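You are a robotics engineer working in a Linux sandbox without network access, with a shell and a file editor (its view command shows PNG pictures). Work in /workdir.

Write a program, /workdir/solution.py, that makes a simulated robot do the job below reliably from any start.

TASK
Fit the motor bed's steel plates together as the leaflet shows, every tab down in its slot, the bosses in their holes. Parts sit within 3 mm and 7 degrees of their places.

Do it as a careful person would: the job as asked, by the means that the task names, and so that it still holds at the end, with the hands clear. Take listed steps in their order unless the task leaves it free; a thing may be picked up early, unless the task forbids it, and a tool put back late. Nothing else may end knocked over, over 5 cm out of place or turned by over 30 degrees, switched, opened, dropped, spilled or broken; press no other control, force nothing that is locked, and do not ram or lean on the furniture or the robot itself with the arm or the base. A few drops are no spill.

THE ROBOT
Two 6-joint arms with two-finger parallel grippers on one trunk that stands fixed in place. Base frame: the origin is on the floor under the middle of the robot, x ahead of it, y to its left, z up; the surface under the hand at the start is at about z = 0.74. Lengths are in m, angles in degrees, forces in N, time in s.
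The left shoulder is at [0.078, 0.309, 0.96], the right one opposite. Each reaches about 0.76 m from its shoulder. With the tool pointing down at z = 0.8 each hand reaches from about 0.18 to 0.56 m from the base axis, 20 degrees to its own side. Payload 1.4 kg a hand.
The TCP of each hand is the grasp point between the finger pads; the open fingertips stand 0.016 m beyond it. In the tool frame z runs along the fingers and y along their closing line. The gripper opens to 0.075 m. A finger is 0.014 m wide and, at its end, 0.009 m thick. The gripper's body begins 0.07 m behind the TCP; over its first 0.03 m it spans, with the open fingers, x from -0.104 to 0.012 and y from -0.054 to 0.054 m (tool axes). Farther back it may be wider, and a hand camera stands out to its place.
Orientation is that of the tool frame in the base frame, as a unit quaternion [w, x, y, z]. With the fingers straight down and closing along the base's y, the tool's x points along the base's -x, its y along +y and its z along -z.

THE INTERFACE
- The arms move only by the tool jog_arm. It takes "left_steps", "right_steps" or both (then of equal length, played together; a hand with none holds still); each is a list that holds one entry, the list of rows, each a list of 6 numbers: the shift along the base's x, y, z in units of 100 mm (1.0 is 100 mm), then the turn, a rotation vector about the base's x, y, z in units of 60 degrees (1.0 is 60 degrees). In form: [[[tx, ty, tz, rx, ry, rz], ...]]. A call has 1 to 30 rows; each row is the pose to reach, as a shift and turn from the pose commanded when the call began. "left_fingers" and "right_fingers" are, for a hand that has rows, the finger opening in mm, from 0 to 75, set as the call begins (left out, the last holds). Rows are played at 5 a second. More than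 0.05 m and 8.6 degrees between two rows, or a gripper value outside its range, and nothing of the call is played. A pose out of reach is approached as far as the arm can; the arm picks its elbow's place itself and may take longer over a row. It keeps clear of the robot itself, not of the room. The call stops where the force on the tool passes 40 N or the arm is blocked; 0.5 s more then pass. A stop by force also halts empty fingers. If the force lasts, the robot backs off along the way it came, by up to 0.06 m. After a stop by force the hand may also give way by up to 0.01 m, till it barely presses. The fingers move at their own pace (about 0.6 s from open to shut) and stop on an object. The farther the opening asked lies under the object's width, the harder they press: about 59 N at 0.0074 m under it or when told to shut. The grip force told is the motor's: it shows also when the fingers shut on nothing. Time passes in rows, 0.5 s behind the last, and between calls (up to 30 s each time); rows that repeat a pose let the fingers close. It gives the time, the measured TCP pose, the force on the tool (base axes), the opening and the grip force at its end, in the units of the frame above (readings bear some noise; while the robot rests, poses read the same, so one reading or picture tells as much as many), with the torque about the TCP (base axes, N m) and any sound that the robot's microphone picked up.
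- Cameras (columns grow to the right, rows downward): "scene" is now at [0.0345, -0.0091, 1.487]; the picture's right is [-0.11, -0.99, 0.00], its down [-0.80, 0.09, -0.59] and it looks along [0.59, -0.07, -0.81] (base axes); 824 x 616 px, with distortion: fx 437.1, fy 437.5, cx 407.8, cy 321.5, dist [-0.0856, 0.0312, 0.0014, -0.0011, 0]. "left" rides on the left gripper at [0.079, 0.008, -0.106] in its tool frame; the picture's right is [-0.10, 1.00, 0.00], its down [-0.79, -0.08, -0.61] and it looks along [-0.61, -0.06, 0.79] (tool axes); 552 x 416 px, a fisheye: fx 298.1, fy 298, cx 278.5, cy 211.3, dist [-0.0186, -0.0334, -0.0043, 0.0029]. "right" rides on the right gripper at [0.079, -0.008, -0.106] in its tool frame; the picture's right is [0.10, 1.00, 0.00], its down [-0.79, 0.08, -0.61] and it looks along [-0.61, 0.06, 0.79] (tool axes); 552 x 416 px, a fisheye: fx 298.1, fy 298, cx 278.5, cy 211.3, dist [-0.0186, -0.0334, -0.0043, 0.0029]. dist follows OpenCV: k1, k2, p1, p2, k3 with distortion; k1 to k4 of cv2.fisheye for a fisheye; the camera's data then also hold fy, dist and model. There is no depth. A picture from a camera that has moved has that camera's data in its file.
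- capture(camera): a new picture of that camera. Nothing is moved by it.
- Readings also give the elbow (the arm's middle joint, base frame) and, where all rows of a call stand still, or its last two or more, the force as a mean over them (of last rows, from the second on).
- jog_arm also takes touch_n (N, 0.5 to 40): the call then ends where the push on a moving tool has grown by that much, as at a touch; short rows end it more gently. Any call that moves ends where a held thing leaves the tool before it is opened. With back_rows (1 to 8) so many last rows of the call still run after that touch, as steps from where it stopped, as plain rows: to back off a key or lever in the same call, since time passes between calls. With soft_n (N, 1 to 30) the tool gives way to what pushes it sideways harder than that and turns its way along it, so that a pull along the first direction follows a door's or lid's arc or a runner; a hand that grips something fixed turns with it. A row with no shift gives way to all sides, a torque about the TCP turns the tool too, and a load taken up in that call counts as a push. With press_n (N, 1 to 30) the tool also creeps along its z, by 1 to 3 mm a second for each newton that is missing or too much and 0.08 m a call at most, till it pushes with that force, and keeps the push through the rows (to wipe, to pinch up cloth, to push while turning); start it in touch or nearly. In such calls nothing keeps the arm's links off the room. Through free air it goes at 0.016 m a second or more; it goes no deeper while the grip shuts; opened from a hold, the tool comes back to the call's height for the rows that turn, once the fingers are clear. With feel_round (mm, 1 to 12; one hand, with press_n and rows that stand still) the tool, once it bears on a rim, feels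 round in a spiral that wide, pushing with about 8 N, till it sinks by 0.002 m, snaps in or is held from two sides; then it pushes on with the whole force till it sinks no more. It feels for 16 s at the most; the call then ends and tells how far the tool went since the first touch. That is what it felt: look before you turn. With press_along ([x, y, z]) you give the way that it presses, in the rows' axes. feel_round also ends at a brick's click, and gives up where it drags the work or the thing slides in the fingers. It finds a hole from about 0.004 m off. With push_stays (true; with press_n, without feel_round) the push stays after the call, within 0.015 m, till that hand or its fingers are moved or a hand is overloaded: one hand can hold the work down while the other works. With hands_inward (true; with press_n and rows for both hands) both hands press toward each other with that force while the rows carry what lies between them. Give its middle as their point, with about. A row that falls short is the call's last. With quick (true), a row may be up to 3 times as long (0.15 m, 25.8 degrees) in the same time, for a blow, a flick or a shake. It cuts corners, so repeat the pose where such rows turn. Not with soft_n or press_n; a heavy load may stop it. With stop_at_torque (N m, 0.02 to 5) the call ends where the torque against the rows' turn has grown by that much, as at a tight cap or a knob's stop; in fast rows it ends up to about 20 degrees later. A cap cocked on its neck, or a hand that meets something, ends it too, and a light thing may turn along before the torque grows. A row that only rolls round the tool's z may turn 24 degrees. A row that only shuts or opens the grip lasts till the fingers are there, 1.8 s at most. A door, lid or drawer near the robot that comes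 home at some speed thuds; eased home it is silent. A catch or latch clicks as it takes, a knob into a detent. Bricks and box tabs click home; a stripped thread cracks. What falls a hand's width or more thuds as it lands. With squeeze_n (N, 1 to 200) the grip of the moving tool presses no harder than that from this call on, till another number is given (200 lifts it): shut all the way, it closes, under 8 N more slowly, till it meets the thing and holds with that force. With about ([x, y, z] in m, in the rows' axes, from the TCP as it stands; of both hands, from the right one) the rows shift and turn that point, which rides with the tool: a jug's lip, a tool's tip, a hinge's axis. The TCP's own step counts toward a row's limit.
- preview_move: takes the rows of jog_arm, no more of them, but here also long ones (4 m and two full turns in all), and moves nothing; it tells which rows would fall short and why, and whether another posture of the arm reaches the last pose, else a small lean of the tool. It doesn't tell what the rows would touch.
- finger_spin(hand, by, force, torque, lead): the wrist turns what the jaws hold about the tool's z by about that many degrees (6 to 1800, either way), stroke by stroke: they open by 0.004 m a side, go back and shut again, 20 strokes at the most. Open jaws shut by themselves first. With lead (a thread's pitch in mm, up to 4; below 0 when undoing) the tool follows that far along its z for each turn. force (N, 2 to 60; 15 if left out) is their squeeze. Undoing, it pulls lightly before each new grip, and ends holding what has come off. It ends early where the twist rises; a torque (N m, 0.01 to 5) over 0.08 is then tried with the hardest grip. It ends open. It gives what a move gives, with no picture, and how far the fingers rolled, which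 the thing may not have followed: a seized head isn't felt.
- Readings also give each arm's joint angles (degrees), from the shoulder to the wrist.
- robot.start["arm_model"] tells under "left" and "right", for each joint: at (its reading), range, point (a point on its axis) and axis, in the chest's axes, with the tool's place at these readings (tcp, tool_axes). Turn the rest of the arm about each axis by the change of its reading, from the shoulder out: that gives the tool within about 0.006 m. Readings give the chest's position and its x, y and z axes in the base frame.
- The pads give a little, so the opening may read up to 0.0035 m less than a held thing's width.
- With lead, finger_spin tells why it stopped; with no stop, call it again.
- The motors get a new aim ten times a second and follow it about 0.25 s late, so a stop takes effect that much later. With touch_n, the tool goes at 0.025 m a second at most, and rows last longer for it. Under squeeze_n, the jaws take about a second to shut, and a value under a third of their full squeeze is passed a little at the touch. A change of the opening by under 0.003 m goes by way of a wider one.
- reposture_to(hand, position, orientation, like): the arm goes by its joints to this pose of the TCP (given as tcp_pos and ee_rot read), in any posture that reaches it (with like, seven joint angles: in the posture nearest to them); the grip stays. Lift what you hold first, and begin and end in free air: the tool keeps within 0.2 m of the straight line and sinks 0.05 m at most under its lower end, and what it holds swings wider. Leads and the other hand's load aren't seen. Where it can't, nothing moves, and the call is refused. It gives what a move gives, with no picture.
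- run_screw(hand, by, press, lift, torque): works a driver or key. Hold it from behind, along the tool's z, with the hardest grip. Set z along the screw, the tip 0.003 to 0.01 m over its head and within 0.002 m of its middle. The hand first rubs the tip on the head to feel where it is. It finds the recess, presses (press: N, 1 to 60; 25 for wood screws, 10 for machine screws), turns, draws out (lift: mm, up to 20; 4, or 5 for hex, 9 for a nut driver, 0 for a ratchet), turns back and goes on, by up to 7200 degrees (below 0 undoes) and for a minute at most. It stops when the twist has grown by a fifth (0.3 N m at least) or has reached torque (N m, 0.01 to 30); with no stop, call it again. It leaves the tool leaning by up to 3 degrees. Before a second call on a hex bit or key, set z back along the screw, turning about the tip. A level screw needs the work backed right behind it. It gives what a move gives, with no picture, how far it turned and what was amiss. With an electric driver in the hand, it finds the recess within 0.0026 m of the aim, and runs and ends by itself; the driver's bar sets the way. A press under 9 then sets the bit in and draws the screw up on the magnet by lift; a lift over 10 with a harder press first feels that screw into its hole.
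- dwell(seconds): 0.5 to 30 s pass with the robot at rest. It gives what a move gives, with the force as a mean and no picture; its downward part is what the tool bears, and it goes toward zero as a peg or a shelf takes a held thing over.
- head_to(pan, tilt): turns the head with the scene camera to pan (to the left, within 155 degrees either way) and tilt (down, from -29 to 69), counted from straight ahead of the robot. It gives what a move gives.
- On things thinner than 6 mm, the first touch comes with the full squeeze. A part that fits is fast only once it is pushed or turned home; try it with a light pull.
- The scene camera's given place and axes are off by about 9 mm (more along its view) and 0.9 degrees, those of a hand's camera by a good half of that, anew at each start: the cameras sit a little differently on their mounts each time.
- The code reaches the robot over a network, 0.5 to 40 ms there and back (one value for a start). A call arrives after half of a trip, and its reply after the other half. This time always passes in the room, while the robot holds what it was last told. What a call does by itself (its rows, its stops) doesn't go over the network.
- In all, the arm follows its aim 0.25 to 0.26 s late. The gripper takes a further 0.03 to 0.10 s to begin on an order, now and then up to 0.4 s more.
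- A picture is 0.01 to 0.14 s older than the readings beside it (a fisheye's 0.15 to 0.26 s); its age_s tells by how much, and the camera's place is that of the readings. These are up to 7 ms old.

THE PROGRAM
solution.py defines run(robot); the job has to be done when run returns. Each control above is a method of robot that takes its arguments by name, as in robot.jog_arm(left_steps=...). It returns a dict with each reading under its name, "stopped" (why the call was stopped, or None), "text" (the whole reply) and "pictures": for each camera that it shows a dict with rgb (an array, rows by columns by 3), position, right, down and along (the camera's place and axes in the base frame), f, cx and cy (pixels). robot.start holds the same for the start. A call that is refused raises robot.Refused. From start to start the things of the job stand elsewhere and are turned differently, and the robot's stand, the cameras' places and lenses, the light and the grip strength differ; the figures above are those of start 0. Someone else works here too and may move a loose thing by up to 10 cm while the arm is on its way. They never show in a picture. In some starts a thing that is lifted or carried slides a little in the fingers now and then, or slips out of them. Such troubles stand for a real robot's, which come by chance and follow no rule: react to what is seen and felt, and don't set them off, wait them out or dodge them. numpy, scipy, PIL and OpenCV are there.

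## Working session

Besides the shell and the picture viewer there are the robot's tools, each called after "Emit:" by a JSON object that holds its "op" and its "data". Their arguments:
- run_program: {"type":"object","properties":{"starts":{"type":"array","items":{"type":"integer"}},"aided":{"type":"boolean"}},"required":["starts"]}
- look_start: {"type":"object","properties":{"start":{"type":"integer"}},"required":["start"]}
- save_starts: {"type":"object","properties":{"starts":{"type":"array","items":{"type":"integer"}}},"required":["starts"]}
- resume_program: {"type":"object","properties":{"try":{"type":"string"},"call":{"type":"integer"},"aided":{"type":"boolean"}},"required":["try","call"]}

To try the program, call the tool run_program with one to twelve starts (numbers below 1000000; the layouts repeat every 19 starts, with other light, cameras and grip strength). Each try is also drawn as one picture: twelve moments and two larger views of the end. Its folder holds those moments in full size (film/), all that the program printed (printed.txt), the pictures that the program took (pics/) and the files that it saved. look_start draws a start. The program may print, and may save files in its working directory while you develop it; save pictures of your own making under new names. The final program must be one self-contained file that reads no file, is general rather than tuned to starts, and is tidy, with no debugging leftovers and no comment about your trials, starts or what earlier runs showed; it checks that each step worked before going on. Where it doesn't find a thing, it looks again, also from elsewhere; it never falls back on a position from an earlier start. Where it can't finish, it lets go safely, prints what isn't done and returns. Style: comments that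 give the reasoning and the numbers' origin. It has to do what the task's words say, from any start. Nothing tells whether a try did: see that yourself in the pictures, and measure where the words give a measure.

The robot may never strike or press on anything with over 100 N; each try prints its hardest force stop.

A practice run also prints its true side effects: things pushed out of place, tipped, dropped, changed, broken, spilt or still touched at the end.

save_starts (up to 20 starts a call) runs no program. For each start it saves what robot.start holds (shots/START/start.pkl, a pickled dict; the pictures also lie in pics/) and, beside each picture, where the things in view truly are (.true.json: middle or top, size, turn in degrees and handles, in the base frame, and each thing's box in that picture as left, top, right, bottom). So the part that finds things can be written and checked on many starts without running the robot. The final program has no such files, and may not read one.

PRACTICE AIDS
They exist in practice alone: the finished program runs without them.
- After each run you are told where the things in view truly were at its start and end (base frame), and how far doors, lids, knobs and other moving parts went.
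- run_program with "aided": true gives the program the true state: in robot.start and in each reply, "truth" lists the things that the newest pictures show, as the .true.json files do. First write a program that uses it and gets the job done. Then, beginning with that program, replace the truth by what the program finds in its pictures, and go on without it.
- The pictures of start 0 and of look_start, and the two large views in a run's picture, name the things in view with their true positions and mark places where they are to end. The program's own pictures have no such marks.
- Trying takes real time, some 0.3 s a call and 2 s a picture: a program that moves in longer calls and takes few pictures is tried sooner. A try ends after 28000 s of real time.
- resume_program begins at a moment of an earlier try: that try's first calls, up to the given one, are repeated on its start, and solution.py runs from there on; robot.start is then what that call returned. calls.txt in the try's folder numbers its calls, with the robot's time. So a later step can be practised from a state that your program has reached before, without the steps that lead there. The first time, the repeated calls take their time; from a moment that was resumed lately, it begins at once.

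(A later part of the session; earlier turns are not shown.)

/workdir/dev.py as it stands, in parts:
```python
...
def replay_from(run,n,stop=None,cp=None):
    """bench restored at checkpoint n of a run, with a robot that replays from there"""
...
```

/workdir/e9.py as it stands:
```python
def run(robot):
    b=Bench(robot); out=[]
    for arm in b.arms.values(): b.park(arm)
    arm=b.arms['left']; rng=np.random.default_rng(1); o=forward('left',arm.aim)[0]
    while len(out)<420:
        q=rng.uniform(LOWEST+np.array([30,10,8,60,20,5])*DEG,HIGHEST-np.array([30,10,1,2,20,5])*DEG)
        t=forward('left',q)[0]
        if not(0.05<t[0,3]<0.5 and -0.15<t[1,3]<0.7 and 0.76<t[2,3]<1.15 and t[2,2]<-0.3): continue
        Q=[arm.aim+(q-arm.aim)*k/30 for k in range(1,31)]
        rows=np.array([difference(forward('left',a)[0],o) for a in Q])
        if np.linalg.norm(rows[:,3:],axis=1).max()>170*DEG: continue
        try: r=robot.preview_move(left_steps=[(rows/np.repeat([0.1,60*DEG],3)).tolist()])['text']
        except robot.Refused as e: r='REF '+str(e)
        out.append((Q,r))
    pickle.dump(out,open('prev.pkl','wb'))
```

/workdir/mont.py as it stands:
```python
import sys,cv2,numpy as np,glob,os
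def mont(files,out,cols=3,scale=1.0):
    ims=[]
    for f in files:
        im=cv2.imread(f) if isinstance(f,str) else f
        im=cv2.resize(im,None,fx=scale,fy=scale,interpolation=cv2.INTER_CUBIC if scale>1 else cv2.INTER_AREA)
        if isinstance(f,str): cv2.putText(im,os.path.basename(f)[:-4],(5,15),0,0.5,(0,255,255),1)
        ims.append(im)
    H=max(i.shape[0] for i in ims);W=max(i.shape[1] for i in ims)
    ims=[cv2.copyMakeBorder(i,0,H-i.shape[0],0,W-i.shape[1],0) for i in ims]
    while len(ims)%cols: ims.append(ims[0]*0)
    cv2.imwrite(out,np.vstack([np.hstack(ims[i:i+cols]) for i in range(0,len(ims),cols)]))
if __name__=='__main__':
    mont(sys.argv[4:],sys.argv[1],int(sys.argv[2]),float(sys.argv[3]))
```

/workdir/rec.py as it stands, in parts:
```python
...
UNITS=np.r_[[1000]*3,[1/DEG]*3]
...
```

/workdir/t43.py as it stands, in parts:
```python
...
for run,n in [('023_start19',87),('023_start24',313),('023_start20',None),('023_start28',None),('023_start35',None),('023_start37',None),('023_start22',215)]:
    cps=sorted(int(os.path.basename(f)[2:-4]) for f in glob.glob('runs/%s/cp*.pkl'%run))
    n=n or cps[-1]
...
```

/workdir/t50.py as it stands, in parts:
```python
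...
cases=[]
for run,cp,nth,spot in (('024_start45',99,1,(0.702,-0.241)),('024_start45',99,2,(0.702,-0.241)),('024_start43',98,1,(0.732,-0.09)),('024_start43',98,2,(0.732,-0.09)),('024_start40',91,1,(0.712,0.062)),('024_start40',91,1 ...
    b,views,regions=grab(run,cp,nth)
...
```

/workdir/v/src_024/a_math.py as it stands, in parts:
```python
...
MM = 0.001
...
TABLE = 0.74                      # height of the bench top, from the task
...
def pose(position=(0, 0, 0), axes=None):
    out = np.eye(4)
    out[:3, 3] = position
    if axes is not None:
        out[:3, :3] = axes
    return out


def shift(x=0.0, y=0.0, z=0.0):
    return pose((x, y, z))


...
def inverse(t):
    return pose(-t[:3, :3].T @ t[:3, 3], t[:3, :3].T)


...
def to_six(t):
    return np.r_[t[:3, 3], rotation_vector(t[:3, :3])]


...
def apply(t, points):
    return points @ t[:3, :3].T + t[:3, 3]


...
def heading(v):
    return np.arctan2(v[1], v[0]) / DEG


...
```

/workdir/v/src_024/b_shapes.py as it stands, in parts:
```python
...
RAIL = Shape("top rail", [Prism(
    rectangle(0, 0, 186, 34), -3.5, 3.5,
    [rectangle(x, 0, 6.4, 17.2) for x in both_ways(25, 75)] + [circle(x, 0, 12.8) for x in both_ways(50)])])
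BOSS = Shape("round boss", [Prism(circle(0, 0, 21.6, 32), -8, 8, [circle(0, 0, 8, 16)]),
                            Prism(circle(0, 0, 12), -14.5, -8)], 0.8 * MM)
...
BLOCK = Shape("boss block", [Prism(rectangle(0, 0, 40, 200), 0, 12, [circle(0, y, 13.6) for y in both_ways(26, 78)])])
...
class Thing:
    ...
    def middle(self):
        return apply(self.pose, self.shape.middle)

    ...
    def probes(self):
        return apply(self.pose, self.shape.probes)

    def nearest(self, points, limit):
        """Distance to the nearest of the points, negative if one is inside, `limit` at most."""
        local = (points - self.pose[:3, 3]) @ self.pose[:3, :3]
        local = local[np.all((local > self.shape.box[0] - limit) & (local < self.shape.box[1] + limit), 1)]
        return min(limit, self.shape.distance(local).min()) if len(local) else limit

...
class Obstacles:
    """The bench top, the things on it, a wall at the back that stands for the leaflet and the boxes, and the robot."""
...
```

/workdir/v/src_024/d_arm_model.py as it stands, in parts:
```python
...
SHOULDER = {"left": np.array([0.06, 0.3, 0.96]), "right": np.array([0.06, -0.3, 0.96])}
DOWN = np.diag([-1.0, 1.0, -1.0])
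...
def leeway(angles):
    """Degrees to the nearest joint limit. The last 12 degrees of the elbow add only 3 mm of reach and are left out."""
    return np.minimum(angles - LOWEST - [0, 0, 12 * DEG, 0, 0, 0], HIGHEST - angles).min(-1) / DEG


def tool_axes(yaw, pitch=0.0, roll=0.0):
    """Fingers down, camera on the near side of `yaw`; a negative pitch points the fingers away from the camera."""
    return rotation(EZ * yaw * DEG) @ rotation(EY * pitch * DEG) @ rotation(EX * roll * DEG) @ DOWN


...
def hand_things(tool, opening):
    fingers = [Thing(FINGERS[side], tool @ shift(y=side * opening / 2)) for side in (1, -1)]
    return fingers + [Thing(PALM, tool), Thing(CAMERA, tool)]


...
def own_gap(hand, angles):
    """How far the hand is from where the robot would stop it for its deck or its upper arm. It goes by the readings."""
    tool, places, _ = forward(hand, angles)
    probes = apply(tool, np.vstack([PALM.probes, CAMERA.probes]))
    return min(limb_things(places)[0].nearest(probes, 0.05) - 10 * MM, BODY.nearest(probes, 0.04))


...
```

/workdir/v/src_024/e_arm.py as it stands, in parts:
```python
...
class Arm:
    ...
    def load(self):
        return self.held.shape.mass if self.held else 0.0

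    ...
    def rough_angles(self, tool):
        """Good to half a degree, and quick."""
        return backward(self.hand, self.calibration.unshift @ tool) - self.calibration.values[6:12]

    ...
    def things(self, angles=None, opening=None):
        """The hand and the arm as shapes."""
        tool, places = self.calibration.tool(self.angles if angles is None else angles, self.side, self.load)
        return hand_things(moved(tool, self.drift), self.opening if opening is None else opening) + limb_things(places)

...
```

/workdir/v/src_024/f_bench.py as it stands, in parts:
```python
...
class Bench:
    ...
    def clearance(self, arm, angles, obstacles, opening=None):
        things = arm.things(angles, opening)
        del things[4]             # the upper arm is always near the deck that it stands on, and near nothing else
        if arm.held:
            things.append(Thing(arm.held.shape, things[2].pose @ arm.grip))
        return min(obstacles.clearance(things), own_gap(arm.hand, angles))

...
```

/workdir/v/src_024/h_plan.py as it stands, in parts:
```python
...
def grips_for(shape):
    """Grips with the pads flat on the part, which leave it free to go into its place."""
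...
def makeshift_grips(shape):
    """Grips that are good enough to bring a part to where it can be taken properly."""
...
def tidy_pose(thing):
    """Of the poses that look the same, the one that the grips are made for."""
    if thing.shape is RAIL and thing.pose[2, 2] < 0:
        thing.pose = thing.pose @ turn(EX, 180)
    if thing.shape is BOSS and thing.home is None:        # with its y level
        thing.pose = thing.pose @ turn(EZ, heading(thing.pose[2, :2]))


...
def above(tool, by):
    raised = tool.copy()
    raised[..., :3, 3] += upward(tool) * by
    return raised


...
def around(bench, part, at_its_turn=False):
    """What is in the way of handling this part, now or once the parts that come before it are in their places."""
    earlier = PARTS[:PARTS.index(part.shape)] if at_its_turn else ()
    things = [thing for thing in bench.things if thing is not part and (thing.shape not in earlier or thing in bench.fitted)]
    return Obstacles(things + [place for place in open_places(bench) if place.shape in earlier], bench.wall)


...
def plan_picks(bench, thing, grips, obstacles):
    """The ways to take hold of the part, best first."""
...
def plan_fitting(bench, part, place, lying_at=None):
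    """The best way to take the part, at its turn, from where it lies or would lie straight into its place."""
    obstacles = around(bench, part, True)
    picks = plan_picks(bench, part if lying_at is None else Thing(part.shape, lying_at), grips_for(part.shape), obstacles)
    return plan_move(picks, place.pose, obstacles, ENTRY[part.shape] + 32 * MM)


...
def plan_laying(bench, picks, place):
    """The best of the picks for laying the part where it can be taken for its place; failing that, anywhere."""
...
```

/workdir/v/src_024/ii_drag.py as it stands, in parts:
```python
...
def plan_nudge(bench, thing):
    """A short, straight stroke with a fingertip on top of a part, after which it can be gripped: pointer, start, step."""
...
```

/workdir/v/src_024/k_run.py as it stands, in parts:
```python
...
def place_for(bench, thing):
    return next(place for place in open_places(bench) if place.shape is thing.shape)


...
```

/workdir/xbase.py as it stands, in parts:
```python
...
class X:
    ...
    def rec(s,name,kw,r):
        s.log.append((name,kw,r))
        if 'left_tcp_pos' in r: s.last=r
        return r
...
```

View /workdir/v/a.png

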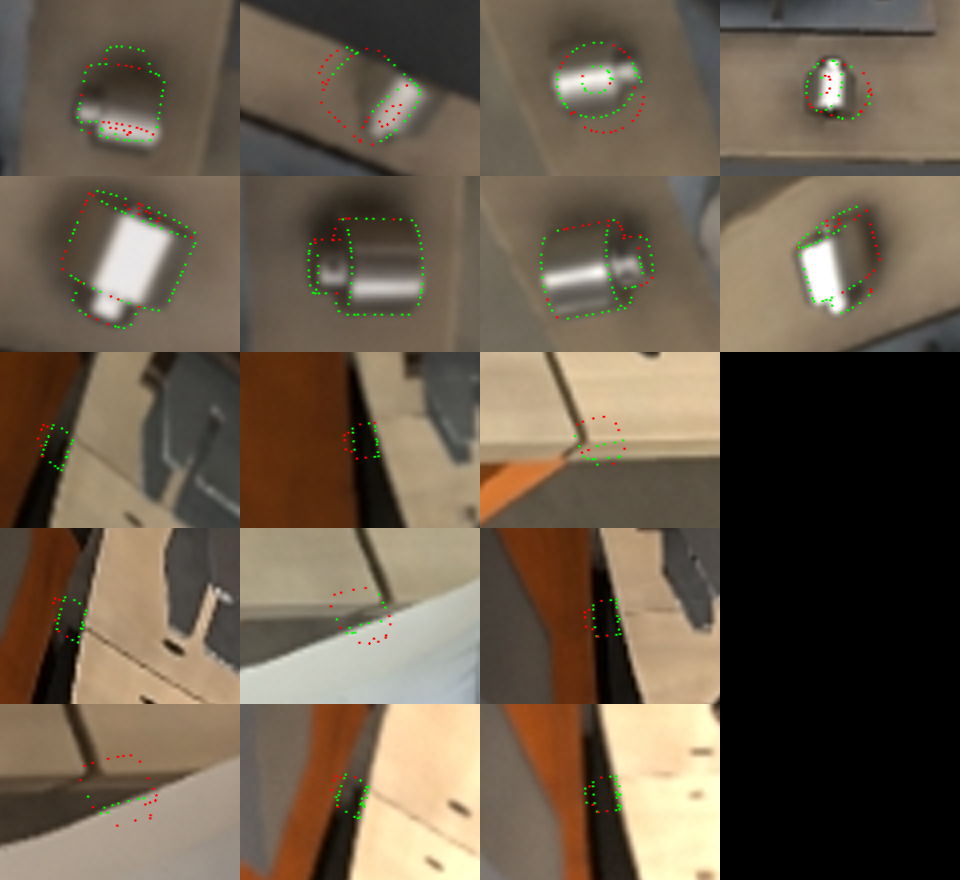

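```bash
cd /workdir && grep checkpoint runs/024_start48/trace.txt | head -8 | cut -c1-40; cat > t53.py <<'E'
from dev import *
for cp in (102,466):
    b=replay_from('024_start48',cp)
    t=[t for t in b.loose+b.missing if t.shape is BOSS and t.middle[0]<0.25][0]
    print(cp,t.middle,t.pose[:3,2],t.moves,b.edge,b.sole.middle)
    pl=place_for(b,t); p=plan_fitting(b,t,pl); print('fit',p and (p.cost,p.arm.hand,to_six(inverse(pose(axes=DOWN))@p.grip.tool)*UNITS))
    picks=plan_picks(b,t,grips_for(BOSS)+makeshift_grips(BOSS),around(b,t)); print([(round(p.cost,1),p.arm.hand,(to_six(inverse(pose(axes=DOWN))@p.grip.tool)*UNITS).round().tolist()) for p in picks[:5]])
    print('nudge',plan_nudge(b,t))
    if picks: print('lay',plan_laying(b,picks,pl))
E
python3 t53.py; sed -n '/^def own_gap/,/^def /p' src/d_arm_model.py src/b_shapes.py; sed -n '/^class Obstacles/,$p' src/b_shapes.py; grep -n "DECK =" -A4 src/b_shapes.py; grep -n "^LOWEST\|^HIGHEST\|^SHOULDER" src/*.py
```

```text
38 checkpoint 38 t 97.40 wall 214 cpu 46
51 checkpoint 50 t 163.60 wall 326 cpu 6
66 checkpoint 65 t 212.30 wall 372 cpu 6
82 checkpoint 81 t 252.80 wall 417 cpu 6
88 checkpoint 88 t 268.10 wall 442 cpu 7
90 checkpoint 89 t 268.80 wall 446 cpu 7
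104 checkpoint 103 t 298.80 wall 497 cpu
128 checkpoint 126 t 362.40 wall 619 cpu
def own_gap(hand, angles):
    """How far the hand is from where the robot would stop it for its deck or its upper arm. It goes by the readings."""
    tool, places, _ = forward(hand, angles)
    probes = apply(tool, np.vstack([PALM.probes, CAMERA.probes]))
    return min(limb_things(places)[0].nearest(probes, 0.05) - 10 * MM, BODY.nearest(probes, 0.04))


class Calibration:
    """How the true tool pose follows from the joints' readings, learnt from pictures of the sole plate.

    Unknown are the shoulder's pose (6), and for each joint its zero, its give under gravity and its backlash,
    and a last small correction at the tool (6).
    """
    # Give (rad per N m) and backlash (degrees) as measured on these arms; the task tells how far the zeros stray.
    USUAL = np.r_[np.zeros(4), -0.7 * DEG, np.zeros(7), np.array([0, 0.4, 1, 6, 4, 0.5]) / 1000,
                  np.array([-0.19, -0.04, -0.02, -0.04, -0.07, -0.04]) * DEG, np.zeros(6)]
    SPREAD = np.r_[spreads((20, 20, 6), 0.7), np.full(6, 2.5 * DEG), np.array([1, 1, 2, 3, 3, 2]) / 1000, np.full(6, 0.04 * DEG),
                   spreads(0.8, 0.25)]
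    SCATTER = spreads(0.5, 0.1)   # what no such model explains

    def __init__(self, hand):
        self.hand, self.values, self.samples = hand, self.USUAL.copy(), []
        self.mount, self.unshift = MOUNT[hand], np.eye(4)
        self.covariance = np.diag(self.SPREAD ** 2)

    def _chain(self, angles, side, load):
        tool, places, slopes = forward(self.hand, angles)
        # About a kilogram each sits at the elbow, at the wrist and in the hand.
        masses = [(2, 1.0, places[2]), (3, 1.0, places[3]), (6, 1.0, apply(tool, np.array([-0.035, 0, -0.08]))),
                  (6, load, tool[:3, 3])]
        torque = sum(-9.81 * mass * cross(slopes[3:].T, at - places)[:, 2] * (np.arange(6) < joints)
                     for joints, mass, at in masses)
        v = self.values
        tool, places, slopes = forward(self.hand, angles + v[6:12] + v[12:18] * torque + v[18:24] * side)
        base = about(SHOULDER[self.hand], from_six(v[:6]))
        return base @ tool @ from_six(v[24:]), apply(base, places), slopes, torque

    def tool(self, angles, side, load):
        return self._chain(angles, side, load)[:2]

    def camera(self, angles, side, load):
        """The camera's pose, and how it changes with each unknown."""
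        tool, _, joints, torque = self._chain(angles, side, load)
        camera = tool @ self.mount

        def about_point(point, axes):
            return np.block([[axes, cross(axes.T, camera[:3, 3] - point).T], [np.zeros((3, 3)), axes]])
        joints = about_point(tool[:3, 3], np.eye(3)) @ joints
        return camera, np.hstack([about_point(SHOULDER[self.hand], np.eye(3)), joints, joints * torque, joints * side,
                                  about_point(tool[:3, 3], tool[:3, :3])])

    def learn(self, state, seen, covariance):
        """`state` is what camera() takes, `seen` where the picture put the camera."""
        self.samples.append((state, seen, np.linalg.inv(covariance + np.diag(self.SCATTER ** 2))))
        self.solve()

    def solve(self):
        used = self.samples[:12] + self.samples[12:][-40:]
        for _ in range(3 if len(used) < 12 else 1):
            matrix = np.diag(self.SPREAD ** -2.0)
            pull = matrix @ (self.USUAL - self.values)
            for state, seen, weight in used:
                camera, slopes = self.camera(*state)
                miss = difference(seen, camera)
                weight = weight / (1 + (miss @ weight @ miss / 30) * (len(used) > 5))   # a bad picture counts less
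                matrix += slopes.T @ weight @ slopes
                pull += slopes.T @ weight @ miss
            self.covariance = np.linalg.inv(matrix)
            self.values = self.values + self.covariance @ pull
        self.unshift = inverse(about(SHOULDER[self.hand], from_six(self.values[:6])))

# --------------------------------------------------------------------------------------
# Shapes. Everything on the bench is made of prisms: an outline with holes, drawn out.
# --------------------------------------------------------------------------------------

class Prism:
    """Outline and holes in mm, drawn out from low to high along z or (for plates on edge) along y."""
    CELL = 0.5 * MM
    RIM = 0.06                    # distances to the outline are tabled this far around it

    def __init__(self, outline, low, high, holes=(), along="z"):
        self.axes = np.eye(3) if along == "z" else np.array([EX, EZ, -EY])
        self.low, self.high = low * MM, high * MM
        self.loops = [self._wound(outline, 1)] + [self._wound(hole, -1) for hole in holes]
        self.box = np.array([[*self.loops[0].min(0), self.low], [*self.loops[0].max(0), self.high]])
        self.corner = self.box[0, :2] - self.RIM
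        size = np.ceil((self.box[1, :2] + self.RIM - self.corner) / self.CELL).astype(int)
        solid = np.zeros(size[::-1], np.uint8)
        cv2.fillPoly(solid, [np.round((loop - self.corner) / self.CELL * 16).astype(np.int32) for loop in self.loops],
                     1, shift=4)
        self.volume = solid.sum() * self.CELL ** 2 * (self.high - self.low)
        outside, inside = (cv2.distanceTransform(mask, cv2.DIST_L2, cv2.DIST_MASK_PRECISE) for mask in (1 - solid, solid))
        self.table = ((outside - np.maximum(inside - 1, 0)) * self.CELL).astype(np.float16)

    @staticmethod
    def _wound(loop, sense):
        """Wound so that the material lies to the left."""
        loop = np.array(loop, float) * MM
        area = np.sum(loop[:, 0] * np.roll(loop[:, 1], -1) - loop[:, 1] * np.roll(loop[:, 0], -1))
        return loop if area * sense > 0 else loop[::-1]

    def _outline_distance(self, flat):
        cell = np.rint((flat - self.corner) / self.CELL).astype(int)
        return self.table[np.clip(cell[..., 1], 0, self.table.shape[0] - 1),
                          np.clip(cell[..., 0], 0, self.table.shape[1] - 1)].astype(float)

    def distance(self, points):
        """From the surface, negative inside; never told as more than about RIM sideways."""
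        local = points @ self.axes.T
        side = self._outline_distance(local[..., :2])
        face = np.maximum(self.low - local[..., 2], local[..., 2] - self.high)
        return np.minimum(np.maximum(side, face), 0) + np.hypot(np.maximum(side, 0), np.maximum(face, 0))

    def hides(self, eye, points):
        """Which of the lines from the eye to the points pass through the prism."""
        eye, rays = self.axes @ eye, (points - eye) @ self.axes.T
        rays[np.abs(rays) < 1e-9] = 1e-9
        near, far = (self.box[0] + 0.1 * MM - eye) / rays, (self.box[1] - 0.1 * MM - eye) / rays
        enter = np.maximum(np.minimum(near, far).max(1), 0)
        leave = np.minimum(np.maximum(near, far).min(1), 1)
        hidden = enter < leave
        if hidden.any():
            along = enter[hidden, None] + (leave - enter)[hidden, None] * np.linspace(0.02, 0.98, 9)
            inside = self._outline_distance(eye[:2] + along[..., None] * rays[hidden, None, :2]) < -0.2 * MM
            hidden[hidden] = inside.any(1)
        return hidden

    def edges(self):
        """Each edge as its two ends, the normals of its two faces, and whether it is a sharp one."""
        out = []
        for loop in self.loops:
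            ahead = unit(np.roll(loop, -1, 0) - loop)
            outward = np.c_[ahead[:, 1], -ahead[:, 0], np.zeros(len(loop))]
            for i, (a, b) in enumerate(zip(loop, np.roll(loop, -1, 0))):
                out.append(([*a, self.high], [*b, self.high], EZ, outward[i], True))
                out.append(([*a, self.low], [*b, self.low], -EZ, outward[i], True))
                out.append(([*a, self.low], [*a, self.high], outward[i - 1], outward[i],
                            outward[i - 1] @ outward[i] < np.cos(25 * DEG)))
        return [(*(np.array(v) @ self.axes for v in edge[:4]), edge[4]) for edge in out]


class Shape:
    """Prisms (or bare lines, in mm), with points strewn along their edges for the cameras to look for."""

    def __init__(self, name, prisms, spacing=1.0 * MM, lines=()):
        self.name, self.prisms, self.spacing = name, prisms, spacing
        edges = [edge for prism in prisms for edge in prism.edges()]
        edges += [(a * MM, b * MM, EX, -EX, True) for line in lines for a, b in zip(line, line[1:])]
        rows = []
        for number, (a, b, first, second, sharp) in enumerate(edges):
            length = np.linalg.norm(b - a)
            count = max(1, round(length / spacing))
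            for t in (np.arange(count) + 0.5) / count:
                rows.append([*(a + t * (b - a)), *((b - a) / length), *first, *second, sharp, number])
        rows = np.array(rows)
        # Where two prisms meet, an edge may lie buried in the other one.
        rows = rows[self.distance(rows[:, :3] + 0.6 * MM * (rows[:, 6:9] + rows[:, 9:12])) > 0]
        self.points, self.tangents, self.first, self.second = (rows[:, i:i + 3] for i in (0, 3, 6, 9))
        self.sharp, self.edge = rows[:, 12] > 0, rows[:, 13].astype(int)
        # Golden-ratio ranks: the points under any rank are spread evenly, so far things can be thinned out.
        order = np.lexsort((np.arange(len(rows)), np.round(self.first @ [1, 2, 3], 3) * self.sharp))
        self.rank = np.empty(len(rows))
        self.rank[order] = np.arange(len(rows)) * 0.6180339887 % 1
        self.probes = self.points[self.rank < spacing / (4 * MM)]   # enough to feel for collisions
        core = (self.points - 2.4 * MM * (self.first + self.second))[self.sharp & (self.rank < spacing / (4 * MM))]
        self.core = core[self.distance(core) < -1.8 * MM]           # well inside it
        self.box = np.array([self.points.min(0), self.points.max(0)])
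        self.middle = self.box.mean(0)
        self.mass = 7850 * sum(prism.volume for prism in prisms)    # if it is of steel
        self.radius = np.linalg.norm(self.points - self.middle, axis=1).max()

    def distance(self, points):
        return np.min([np.ones(len(points))] + [prism.distance(points) for prism in self.prisms], 0)

    def hides(self, eye, points):
        return np.any([np.zeros(len(points), bool)] + [prism.hides(eye, points) for prism in self.prisms], 0)


def rectangle(x, y, length, width):
class Obstacles:
    """The bench top, the things on it, a wall at the back that stands for the leaflet and the boxes, and the robot."""
    FAR = 25 * MM                 # any larger clearance is told as this
    SHYNESS = 32 * MM             # the robot refuses to bring its arms nearer to each other than about this

    def __init__(self, things, wall=np.inf, floor=TABLE, arm=()):
        self.things, self.wall, self.floor = [BODY, *things, *arm], wall, floor
        self.pads = np.r_[np.zeros(1 + len(things)), np.full(len(arm), self.SHYNESS)]
        self.probes = [thing.probes for thing in self.things]
        self.low, self.high = (np.array([end(p, 0) for p in self.probes]).reshape(-1, 3) + sign * (self.pads[:, None] + 3 * MM)
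                               for end, sign in ((np.min, -1), (np.max, 1)))

    def clearance(self, movers, least=FAR):
        for mover in movers:
            probes = mover.probes
            low, high = probes.min(0), probes.max(0)
            least = min(least, low[2] - self.floor, self.wall - high[0])
            for i in np.flatnonzero(np.all((self.low < high + least) & (self.high > low - least), 1)):
                pad = self.pads[i] * (mover.shape not in PARTS)
                limit = max(least, 0) + pad
                least = min(least, self.things[i].nearest(probes, limit) - pad, mover.nearest(self.probes[i], limit) - pad)
        return least
173:DECK = Shape("robot's deck", [Prism(rectangle(112, 0, 100, 900), 820, 894), Prism(circle(0, 0, 130, 12), 894, 1400)], 6 * MM)
174-PLATES = (LONG_RIB, MIDDLE_RIB, END_RIB, EYE)
175-PARTS = (*PLATES, RAIL, BOSS)
176-
177-
src/d_arm_model.py:11:SHOULDER = {"left": np.array([0.06, 0.3, 0.96]), "right": np.array([0.06, -0.3, 0.96])}
src/d_arm_model.py:15:LOWEST = np.array([-140, -88, -FOREARM_SLANT / DEG, -178, -88, -118]) * DEG
src/d_arm_model.py:16:HIGHEST = np.array([140, 118, 85, -2, 88, 118]) * DEGTraceback (most recent call last):
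  File "/workdir/t53.py", line 3, in <module>
    b=replay_from('024_start48',cp)
  File "/workdir/dev.py", line 118, in replay_from
    return restore(cp or '/workdir/runs/%s/cp%d.pkl'%(run,n),rr)
  File "<string>", line 74, in restore
FileNotFoundError: [Errno 2] No such file or directory: '/workdir/runs/024_start48/cp102.pkl'
```

```bash
cd /workdir && sed -i 's/(102,466)/(50,103,466)/' t53.py; python3 t53.py
```

```text
50 [ 0.21 -0.08  0.75] [-0.99  0.12  0.01] 0 0.23554293061113968 [0.32 0.01 0.74]
fit None
[]
nudge None
103 [ 0.21 -0.08  0.75] [-0.99  0.12  0.01] 0 0.23554293061113968 [0.32 0.01 0.74]
fit None
[]
nudge None
466 [ 0.21 -0.08  0.75] [-0.99  0.12  0.01] 7 0.23554293061113968 [0.32 0.01 0.74]
fit None
[]
nudge None
```

```bash
cd /workdir && cat > t54.py <<'E'
from dev import *
def desc(p): return '%.1f %s %s'%(p.cost,p.arm.hand[0],(to_six(inverse(pose(axes=DOWN))@p.grip.tool)*UNITS).round().astype(int).tolist())
for run,cp in (('024_start40',72),('024_start43',88),('024_start45',89),('024_start51',None)):
    if cp is None: cp=min(int(os.path.basename(f)[2:-4]) for f in glob.glob('runs/%s/cp*.pkl'%run))
    b=replay_from(run,cp); blk=[t for t in b.fixtures if t.shape is BLOCK][0]; print(run,'block',blk.middle,heading(blk.pose[:3,0]),'wall',b.wall)
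    for t in b.loose:
        if t.shape is BOSS and t.middle[0]>0.68:
            picks=plan_picks(b,t,grips_for(BOSS)+makeshift_grips(BOSS),around(b,t))
            free=plan_picks(b,t,grips_for(BOSS)+makeshift_grips(BOSS),Obstacles([],b.wall))
            print('  ',t.middle*1000,[round(np.linalg.norm(apply(a.calibration.unshift,t.middle)[:2]-SHOULDER[a.hand][:2]),3) for a in b.arms.values()],[desc(p) for p in picks[:2]],'free',[desc(p) for p in free[:2]])
E
python3 t54.py; grep -n "^PALM\|^CAMERA\|^FINGERS\|^BLOCK" -A3 src/d_arm_model.py src/b_shapes.py | cut -c1-220; grep "TAKE round" runs/024_start51/trace.txt
```

```text
024_start40 block [ 0.62 -0.07  0.75] 0.7505980050202039 wall 0.81849375609829
   [ 700.42 -155.25  750.8 ] [np.float64(0.784), np.float64(0.652)] ['2.1 r [6, 0, -11, 0, -40, 0]', '3.8 r [6, 0, -16, 0, -40, 0]'] free ['1.2 r [8, 0, -10, 0, -50, 0]', '2.1 r [6, 0, -11, 0, -40, 0]']
   [736.33 -69.81 751.08] [np.float64(0.768), np.float64(0.709)] [] free ['4.9 r [8, 0, -14, 0, -56, 0]', '5.5 r [8, 0, -9, 0, -56, 0]']
   [731.75  28.01 751.86] [np.float64(0.722), np.float64(0.742)] [] free []
024_start43 block [ 0.68 -0.13  0.75] -0.2411323919383677 wall 0.8563584537539464
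   [734.86 -84.52 752.24] [np.float64(0.761), np.float64(0.713)] [] free ['4.8 r [8, 0, -14, 0, -56, 0]', '5.1 r [8, 0, -9, 0, -56, 0]']
024_start45 block [ 0.68 -0.14  0.75] -0.10211037323859012 wall 0.8636679756227146
   [ 818.51 -238.08  751.72] [np.float64(0.921), np.float64(0.755)] [] free []
024_start51 block [ 0.68 -0.22  0.75] 0.8943229093776047 wall 0.8576802386654638
   [760.32 -73.68 751.78] [np.float64(0.791), np.float64(0.707)] ['4.6 r [8, 0, -14, 0, -56, 0]', '4.6 r [8, 0, -9, 0, -56, 0]'] free ['4.6 r [8, 0, -14, 0, -56, 0]', '4.6 r [8, 0, -9, 0, -56, 0]']
src/d_arm_model.py:69:FINGERS = {side: Shape("finger", [Prism(outline, *sorted((0, -side * thick)), along="y")
src/d_arm_model.py-70-                                  for outline, thick in FINGER_SLICES], 2 * MM) for side in (1, -1)}
src/d_arm_model.py:71:PALM = Shape("gripper", [Prism(rectangle(-46, 0, 116, 108), -100, -70),
src/d_arm_model.py-72-                         Prism(circle(-44, 0, 64, 8), -200, -100)], 4 * MM)
src/d_arm_model.py:73:CAMERA = Shape("hand camera", [Prism([(62, -112), (88, -94), (107, -122), (80, -142)], -22, 22, along="y"),
src/d_arm_model.py-74-                               Prism(rectangle(26, 0, 84, 26), -122, -104)], 4 * MM)
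src/d_arm_model.py-75-LIMBS = {joint: Shape("arm", [Prism(rectangle(0, 0, 70, 80), -35, np.linalg.norm(LINKS[joint]) / MM + 35)], 8 * MM)
src/d_arm_model.py-76-         for joint in (1, 2, 3)}
--
src/b_shapes.py:170:BLOCK = Shape("boss block", [Prism(rectangle(0, 0, 40, 200), 0, 12, [circle(0, y, 13.6) for y in both_ways(26, 78)])])
src/b_shapes.py-171-LEAFLET = Shape("leaflet", [Prism(rectangle(147, 0, 294, 424), -2, 0)], 3 * MM)
src/b_shapes.py-172-# The robot's deck and mast, with the 12 mm that it wants its arms to stay off them.
src/b_shapes.py-173-DECK = Shape("robot's deck", [Prism(rectangle(112, 0, 100, 900), 820, 894), Prism(circle(0, 0, 130, 12), 894, 1400)], 6 * MM)
40 TAKE round boss right 0.34 21.60 [5.00 0.00 -11.86 0.00 -30.00 0.00]
53 TAKE round boss right 0.35 21.60 [5.00 0.00 -11.86 0.00 -30.00 0.00]
66 TAKE round boss right -0.07 21.60 [0.00 0.00 -10.50 0.00 0.00 0.00]
462 TAKE round boss right 0.65 21.60 [2.59 0.00 -11.77 0.00 -15.00 0.00]
495 TAKE round boss left 1.03 21.60 [5.00 0.00 -11.86 0.00 -30.00 0.00]
521 TAKE round boss left 1.06 21.60 [5.00 0.00 -11.86 0.00 -30.00 0.00]
563 TAKE round boss right 4.49 21.60 [8.29 0.00 -13.75 0.00 -56.00 0.00]
```

```bash
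cd /workdir && cat > t55.py <<'E'
from dev import *
def desc(p): return '%.1f %s %s'%(p.cost,p.arm.hand[0],(to_six(inverse(pose(axes=DOWN))@p.grip.tool)*UNITS).round().astype(int).tolist())
b=replay_from('024_start48',103); t=[t for t in b.loose if t.shape is BOSS and t.middle[0]<0.25][0]; tidy_pose(t); ob=around(b,t)
print(t.middle*1000,t.pose[:3,2], [a.calibration.values[:3]*1000 for a in b.arms.values()])
out=[]
for arm in b.arms.values():
  for yaw,pitch,roll in itertools.product(range(-180,180,8),range(-30,61,6),range(-24,25,8)):
    ax=tool_axes(yaw,pitch,roll); mis=np.degrees(np.arcsin(abs(ax[:,1]@t.pose[:3,2]))); mis=min(mis,90-mis)
    if mis>16: continue
    tool=pose(t.pose[:3,3]+[0,0,0.002],ax)@shift(z=-13*MM)
    T=[above(tool,z) for z in (3*MM,27*MM,55*MM)]; A=[arm.rough_angles(x) for x in T]; room=min(leeway(a) for a in A)
    if room<1: continue
    og=min(own_gap(arm.hand,a) for a in A); og2=own_gap(arm.hand,arm.rough_angles(shift(z=-15*MM)@T[0]))
    if og<2*MM: continue
    gap=min(ob.clearance(hand_things(x,30*MM)) for x in T)
    if gap>1*MM: out.append((round(min(room,og/MM,gap/MM*3),1),arm.hand,yaw,pitch,roll,round(mis),round(room),round(og/MM),round(og2/MM),round(gap/MM,1)))
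print(len(out)); [print(*o) for o in sorted(out)[::-1][:14]]; print('roll0');[print(*o) for o in sorted(o for o in out if o[4]==0 and o[5]<5)[::-1][:6]]
E
python3 t55.py; grep -n "^def tool_axes" -A6 src/*.py; grep -n "^def leeway" -A5 src/*.py;  grep -n "^FINGER_SLICES" -B2 -A5 src/*.py
```

```text
[210.4  -80.99 750.02] [-0.99  0.12  0.01] [array([-11.08,   1.57,   0.12]), array([-14.43,   5.71,   1.03])]
56
14.7 left -92 -6 -16 16 22 27 27 4.9
14.6 right 84 -6 16 15 40 20 20 4.9
14.5 right 84 0 16 15 35 21 21 4.8
14.1 right 84 6 16 15 30 23 23 4.7
13.5 left -92 -12 -16 15 30 27 27 4.5
13.2 right 92 12 16 16 24 20 20 4.4
13.2 right 84 -12 16 16 46 20 20 4.4
13.2 right 76 -12 16 15 47 16 16 4.4
12.5 right 76 12 8 11 30 12 12 5.0
12.2 right 92 18 16 15 18 20 21 4.1
12.2 right 84 -18 16 16 44 18 18 4.1
12.2 right 76 -18 16 15 41 14 13 4.1
12.2 left -92 -18 -16 15 39 27 27 4.1
11.4 left -84 6 -8 15 11 15 15 4.0
roll0
6.3 right -4 24 0 3 30 15 12 2.1
6.3 left -4 24 0 3 8 20 17 2.1
src/d_arm_model.py:54:def tool_axes(yaw, pitch=0.0, roll=0.0):
src/d_arm_model.py-55-    """Fingers down, camera on the near side of `yaw`; a negative pitch points the fingers away from the camera."""
src/d_arm_model.py-56-    return rotation(EZ * yaw * DEG) @ rotation(EY * pitch * DEG) @ rotation(EX * roll * DEG) @ DOWN
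src/d_arm_model.py-57-
src/d_arm_model.py-58-
src/d_arm_model.py-59-# Where the hand cameras are meant to sit in the tool's frame (from the task; the right is the left mirrored).
src/d_arm_model.py-60-MOUNT = {hand: pose((0.0795, side * 0.0077, -0.1066), orthonormal(np.array(
src/d_arm_model.py:49:def leeway(angles):
src/d_arm_model.py-50-    """Degrees to the nearest joint limit. The last 12 degrees of the elbow add only 3 mm of reach and are left out."""
src/d_arm_model.py-51-    return np.minimum(angles - LOWEST - [0, 0, 12 * DEG, 0, 0, 0], HIGHEST - angles).min(-1) / DEG
src/d_arm_model.py-52-
src/d_arm_model.py-53-
src/d_arm_model.py-54-def tool_axes(yaw, pitch=0.0, roll=0.0):
src/d_arm_model.py-64-# A finger from the side, in three slices with their thickness: the task's sizes, and the steps of its back as felt
src/d_arm_model.py-65-# by lowering it onto an edge.
src/d_arm_model.py:66:FINGER_SLICES = [([(7, 16), (-7, 16), (-7, 4.2), (-32, 4.2), (-32, -11), (7, -11)], 9),
src/d_arm_model.py-67-                 ([(7, -11), (-32, -11), (-32, -13.8), (-50, -13.8), (-50, -32), (7, -32)], 18),
src/d_arm_model.py-68-                 ([(7, -32), (-70, -32), (-70, -50), (-102, -50), (-102, -70), (7, -70)], 25)]
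src/d_arm_model.py-69-FINGERS = {side: Shape("finger", [Prism(outline, *sorted((0, -side * thick)), along="y")
src/d_arm_model.py-70-                                  for outline, thick in FINGER_SLICES], 2 * MM) for side in (1, -1)}
src/d_arm_model.py-71-PALM = Shape("gripper", [Prism(rectangle(-46, 0, 116, 108), -100, -70),
```

```bash
cd /workdir && cat > t56.py <<'E'
from dev import *
L=pickle.load(open('runs/024_start39/log.pkl','rb'))
for n in (80,81,82): print(n,L[n][0],{k:L[n][2].get(k) for k in ('left_tcp_pos','left_ft_force','left_moment','left_joint angles','time')}, L[n][2].get('text','')[:300] if n==81 else '')
R=np.array(L[81][1]['left_steps'][0]); print(R[[0,3,8,13,18,22,23,24,25]]*[100,100,100,60,60,60])
b=replay_from('024_start39',81); a=b.arms['left']; ob=Obstacles([t for t in b.things if t.shape is not RAIL])
for t in a.things()[:4]:
    g=sorted((min(o.nearest(t.probes,0.03),t.nearest(o.probes,0.03)),o.shape.name) for o in b.things)[:2]; print(t.shape.name,round((t.probes[:,2].min()-TABLE)/MM,1),[(round(x/MM,1),n) for x,n in g])
print(a.tool[:3,3],[ (t.shape.name,t.middle.round(3)) for t in b.things if np.linalg.norm(t.middle-a.tool[:3,3])<0.16])
E
python3 t56.py; ls runs/024_start39/pics | grep png | sed -n '26,32p'; python3 mont.py v/a.png 2 1 runs/024_start39/pics/07[89]_left.png runs/024_start39/pics/08[56]_left.png
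```

```text
80 jog_arm {'left_tcp_pos': [0.6727, 0.2325, 0.7901], 'left_ft_force': [-5.3, 0.0, 0.0], 'left_moment': [0.02, 0.02, 0.04], 'left_joint angles': [3.3, 72.5, 0.0, 37.3, 40.0, 89.0, 42.2], 'time': 213.5} 
81 jog_arm {'left_tcp_pos': [0.5828, 0.3314, 0.7685], 'left_ft_force': [0.1, -0.4, -0.5], 'left_moment': [-0.05, -0.05, 0.0], 'left_joint angles': [-6.6, 59.6, 0.0, 64.0, 39.5, 90.1, 41.1], 'time': 219.2} time: 219.2
left_tcp_pos: [0.5828, 0.3314, 0.7685]
left_ee_rot: [0.14, -0.4, 0.905, -0.042]
left_ft_force: [0.1, -0.4, -0.5]
left_moment: [-0.05, -0.05, 0.0]
left_gripper_width: 0.0002
left_grip_force: 0.1
left_joint angles: [-6.6, 59.6, 0.0, 64.0, 39.5, 90.1, 41.1]
left_elbow: [0.3097, 0.33, 1.0941
82 reposture_to {'left_tcp_pos': [0.5826, 0.3315, 0.7688], 'left_ft_force': [0.1, -0.2, -0.5], 'left_moment': [-0.01, -0.02, -0.01], 'left_joint angles': [-6.6, 59.6, 0.0, 64.0, 39.6, 90.2, 41.1], 'time': 219.9} 
[[  -8.44    1.55  -16.32    0.51    2.21    0.01]
 [ -35.71    6.15  -54.05    1.95    8.85   -0.07]
 [ -58.3    61.55  -60.08    5.08   14.31    4.22]
 [ -84.77   74.48  -62.76    4.31   21.42    5.36]
 [-104.77  102.55  -49.44    5.13   21.81    8.28]
 [-133.27  113.27  -48.77    3.8    22.92    9.75]
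 [-140.29  115.81  -48.12    3.72   22.89   10.11]
 [-118.65  109.25  -40.63    2.27   18.23   10.04]
 [-118.65  109.25  -40.63    2.27   18.23   10.04]]
finger 8.8 [(30.0, 'boss block'), (30.0, 'leaflet')]
finger 10.5 [(30.0, 'boss block'), (30.0, 'leaflet')]
gripper 83.1 [(np.float64(27.3), 'sloped end rib'), (30.0, 'boss block')]
hand camera 97.8 [(30.0, 'boss block'), (30.0, 'leaflet')]
[0.58 0.33 0.77] [('sloped end rib', array([0.43, 0.35, 0.78])), ('square middle rib', array([0.44, 0.3 , 0.78])), ('short plate stand', array([0.44, 0.27, 0.75]))]
097_left.png
099_left.png
107_left.png
108_left.png
112_left.png
114_left.png
119_right.png[ WARN:0@0.029] global loadsave.cpp:275 findDecoder imread_('runs/024_start39/pics/08[56]_left.png'): can't open/read file: check file path/integrity
Traceback (most recent call last):
  File "/workdir/mont.py", line 14, in <module>
    mont(sys.argv[4:],sys.argv[1],int(sys.argv[2]),float(sys.argv[3]))
    ~~~~^^^^^^^^^^^^^^^^^^^^^^^^^^^^^^^^^^^^^^^^^^^^^^^^^^^^^^^^^^^^^^
  File "/workdir/mont.py", line 6, in mont
    im=cv2.resize(im,None,fx=scale,fy=scale,interpolation=cv2.INTER_CUBIC if scale>1 else cv2.INTER_AREA)
cv2.error: OpenCV(4.12.0) /io/opencv/modules/imgproc/src/resize.cpp:4208: error: (-215:Assertion failed) !ssize.empty() in function 'resize'
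```

View /workdir/v/a.png

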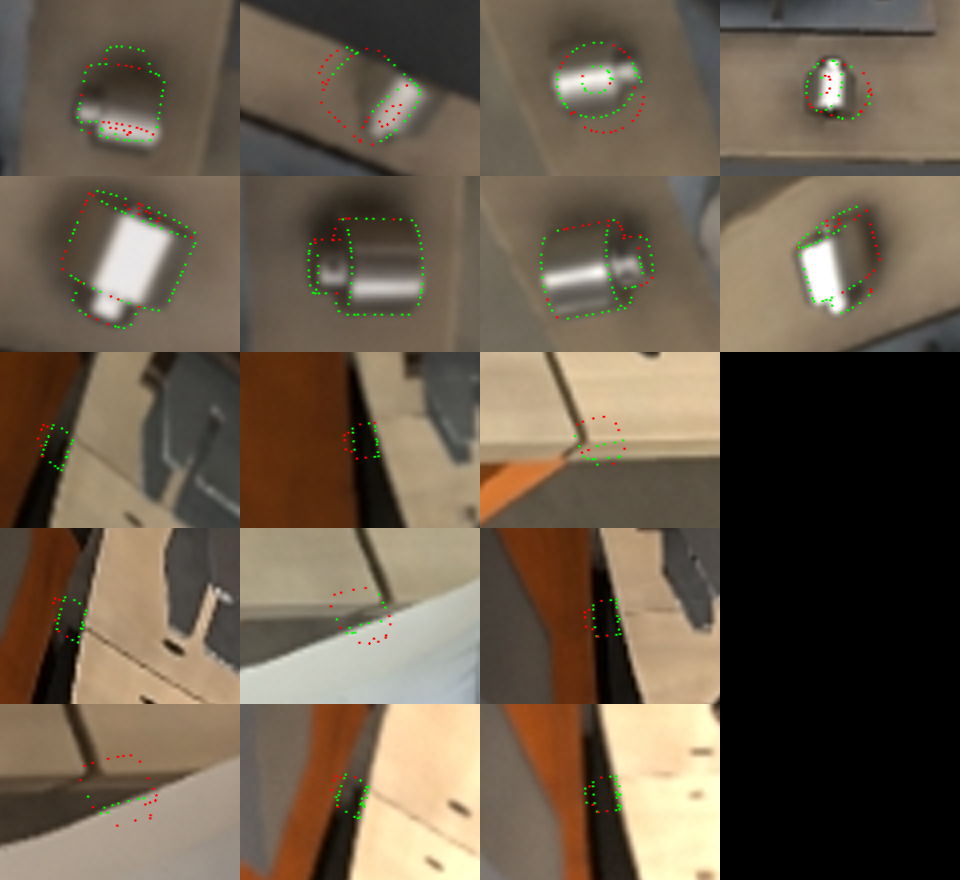

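```bash
cd /workdir && cat > t56.py <<'E'
from dev import *
for run,ns in (('024_start40',(74,76,77,78,85,87,88,89)),('024_start43',(92,94,95,96)),('024_start45',(93,95,96,97))):
  L=pickle.load(open('runs/%s/log.pkl'%run,'rb'))
  for n in ns:
    h='left' if 'left_steps' in L[n][1] else 'right'; r=L[n][2]
    if L[n][0]=='jog_arm': print(n,h,r[h+'_tcp_pos'],r[h+'_ft_force'],r[h+'_joint angles'],(np.array(L[n][1][h+'_steps'][0][-1][:3])*100).round(1),len(L[n][1][h+'_steps'][0]))
E
python3 t56.py
```

```text
74 right [0.7324, -0.0902, 0.8218] [-5.6, -2.0, 0.4] [20.2, 78.2, 0.0, 31.3, 16.3, 92.5, -39.8] [288.8 433.2  -1.6] 28
76 right [0.734, -0.0874, 0.7859] [-8.2, -3.4, 1.3] [20.4, 82.9, 0.0, 30.1, 12.5, 92.6, -40.3] [  1.1   2.5 -33.2] 6
77 right [0.7371, -0.0853, 0.7859] [-1.0, -0.2, 0.3] [20.5, 84.1, 0.0, 28.2, 12.3, 92.6, -40.3] [ 0.4  0.7 -7.3] 4
78 right [0.6842, -0.0885, 0.7548] [0.4, -1.2, 2.2] [21.6, 79.1, 0.0, 36.7, 22.9, 91.7, -39.5] [-75.9  -6.3 -46.1] 22
85 left [0.7298, 0.0104, 0.839] [2.9, -0.6, 0.1] [20.4, 82.6, 0.0, 24.3, 11.3, 87.1, 42.8] [-10.8 -74.3 -10.8] 7
87 left [0.7303, 0.008, 0.8052] [-4.9, 1.3, 1.9] [20.5, 85.9, 0.0, 26.1, 5.3, 87.0, 43.0] [  2.4  -4.6 -30.8] 6
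88 left [0.7308, 0.0073, 0.7992] [-2.1, 1.2, 1.8] [20.6, 86.7, 0.0, 26.0, 4.2, 87.0, 43.0] [ -1.4  -0.2 -12.3] 3
89 left [0.6796, 0.0345, 0.7645] [8.6, -4.4, 1.8] [20.0, 79.1, 0.0, 37.3, 17.9, 87.1, 41.2] [-62.1  42.1 -44.8] 22
92 right [0.7286, -0.0873, 0.8141] [3.2, -0.7, -0.5] [15.1, 80.1, 0.0, 27.9, 19.2, 88.3, 37.1] [-1.5 26.6 -5.3] 4
94 right [0.7231, -0.0845, 0.7752] [-7.0, -2.6, 1.0] [15.4, 82.5, 0.0, 31.2, 14.7, 88.4, 37.3] [ -7.7   3.3 -44.4] 7
95 right [0.7287, -0.0818, 0.7791] [2.5, 0.7, 0.7] [15.5, 84.6, 0.0, 26.9, 15.6, 88.1, 37.2] [ 3.5  2.  -0.7] 3
96 right [0.6922, -0.1262, 0.7466] [0.8, 0.8, 1.1] [12.8, 80.1, 0.0, 35.9, 23.5, 88.6, 36.1] [-47.3 -56.6 -40. ] 22
93 right [0.8083, -0.2331, 0.8522] [-5.5, -2.0, 2.6] [10.0, 84.0, 0.0, 38.6, -19.6, 97.3, -88.4] [ 72.6 225.7 -30.4] 13
95 right [0.8094, -0.2304, 0.8192] [-8.0, -2.0, 2.7] [10.3, 91.9, 0.0, 31.2, -21.2, 97.4, -88.6] [ -0.8   3.6 -34.3] 6
96 right [0.808, -0.2301, 0.8056] [-3.8, -0.5, 2.2] [10.3, 94.1, 0.0, 29.5, -21.5, 97.4, -88.6] [ -1.7  -0.  -14.5] 3
97 right [0.7308, -0.2282, 0.7863] [-0.2, -0.2, 2.4] [11.2, 76.5, 0.0, 39.5, 24.1, 95.7, -85.7] [-94.1   1.8 -36.4] 22
```

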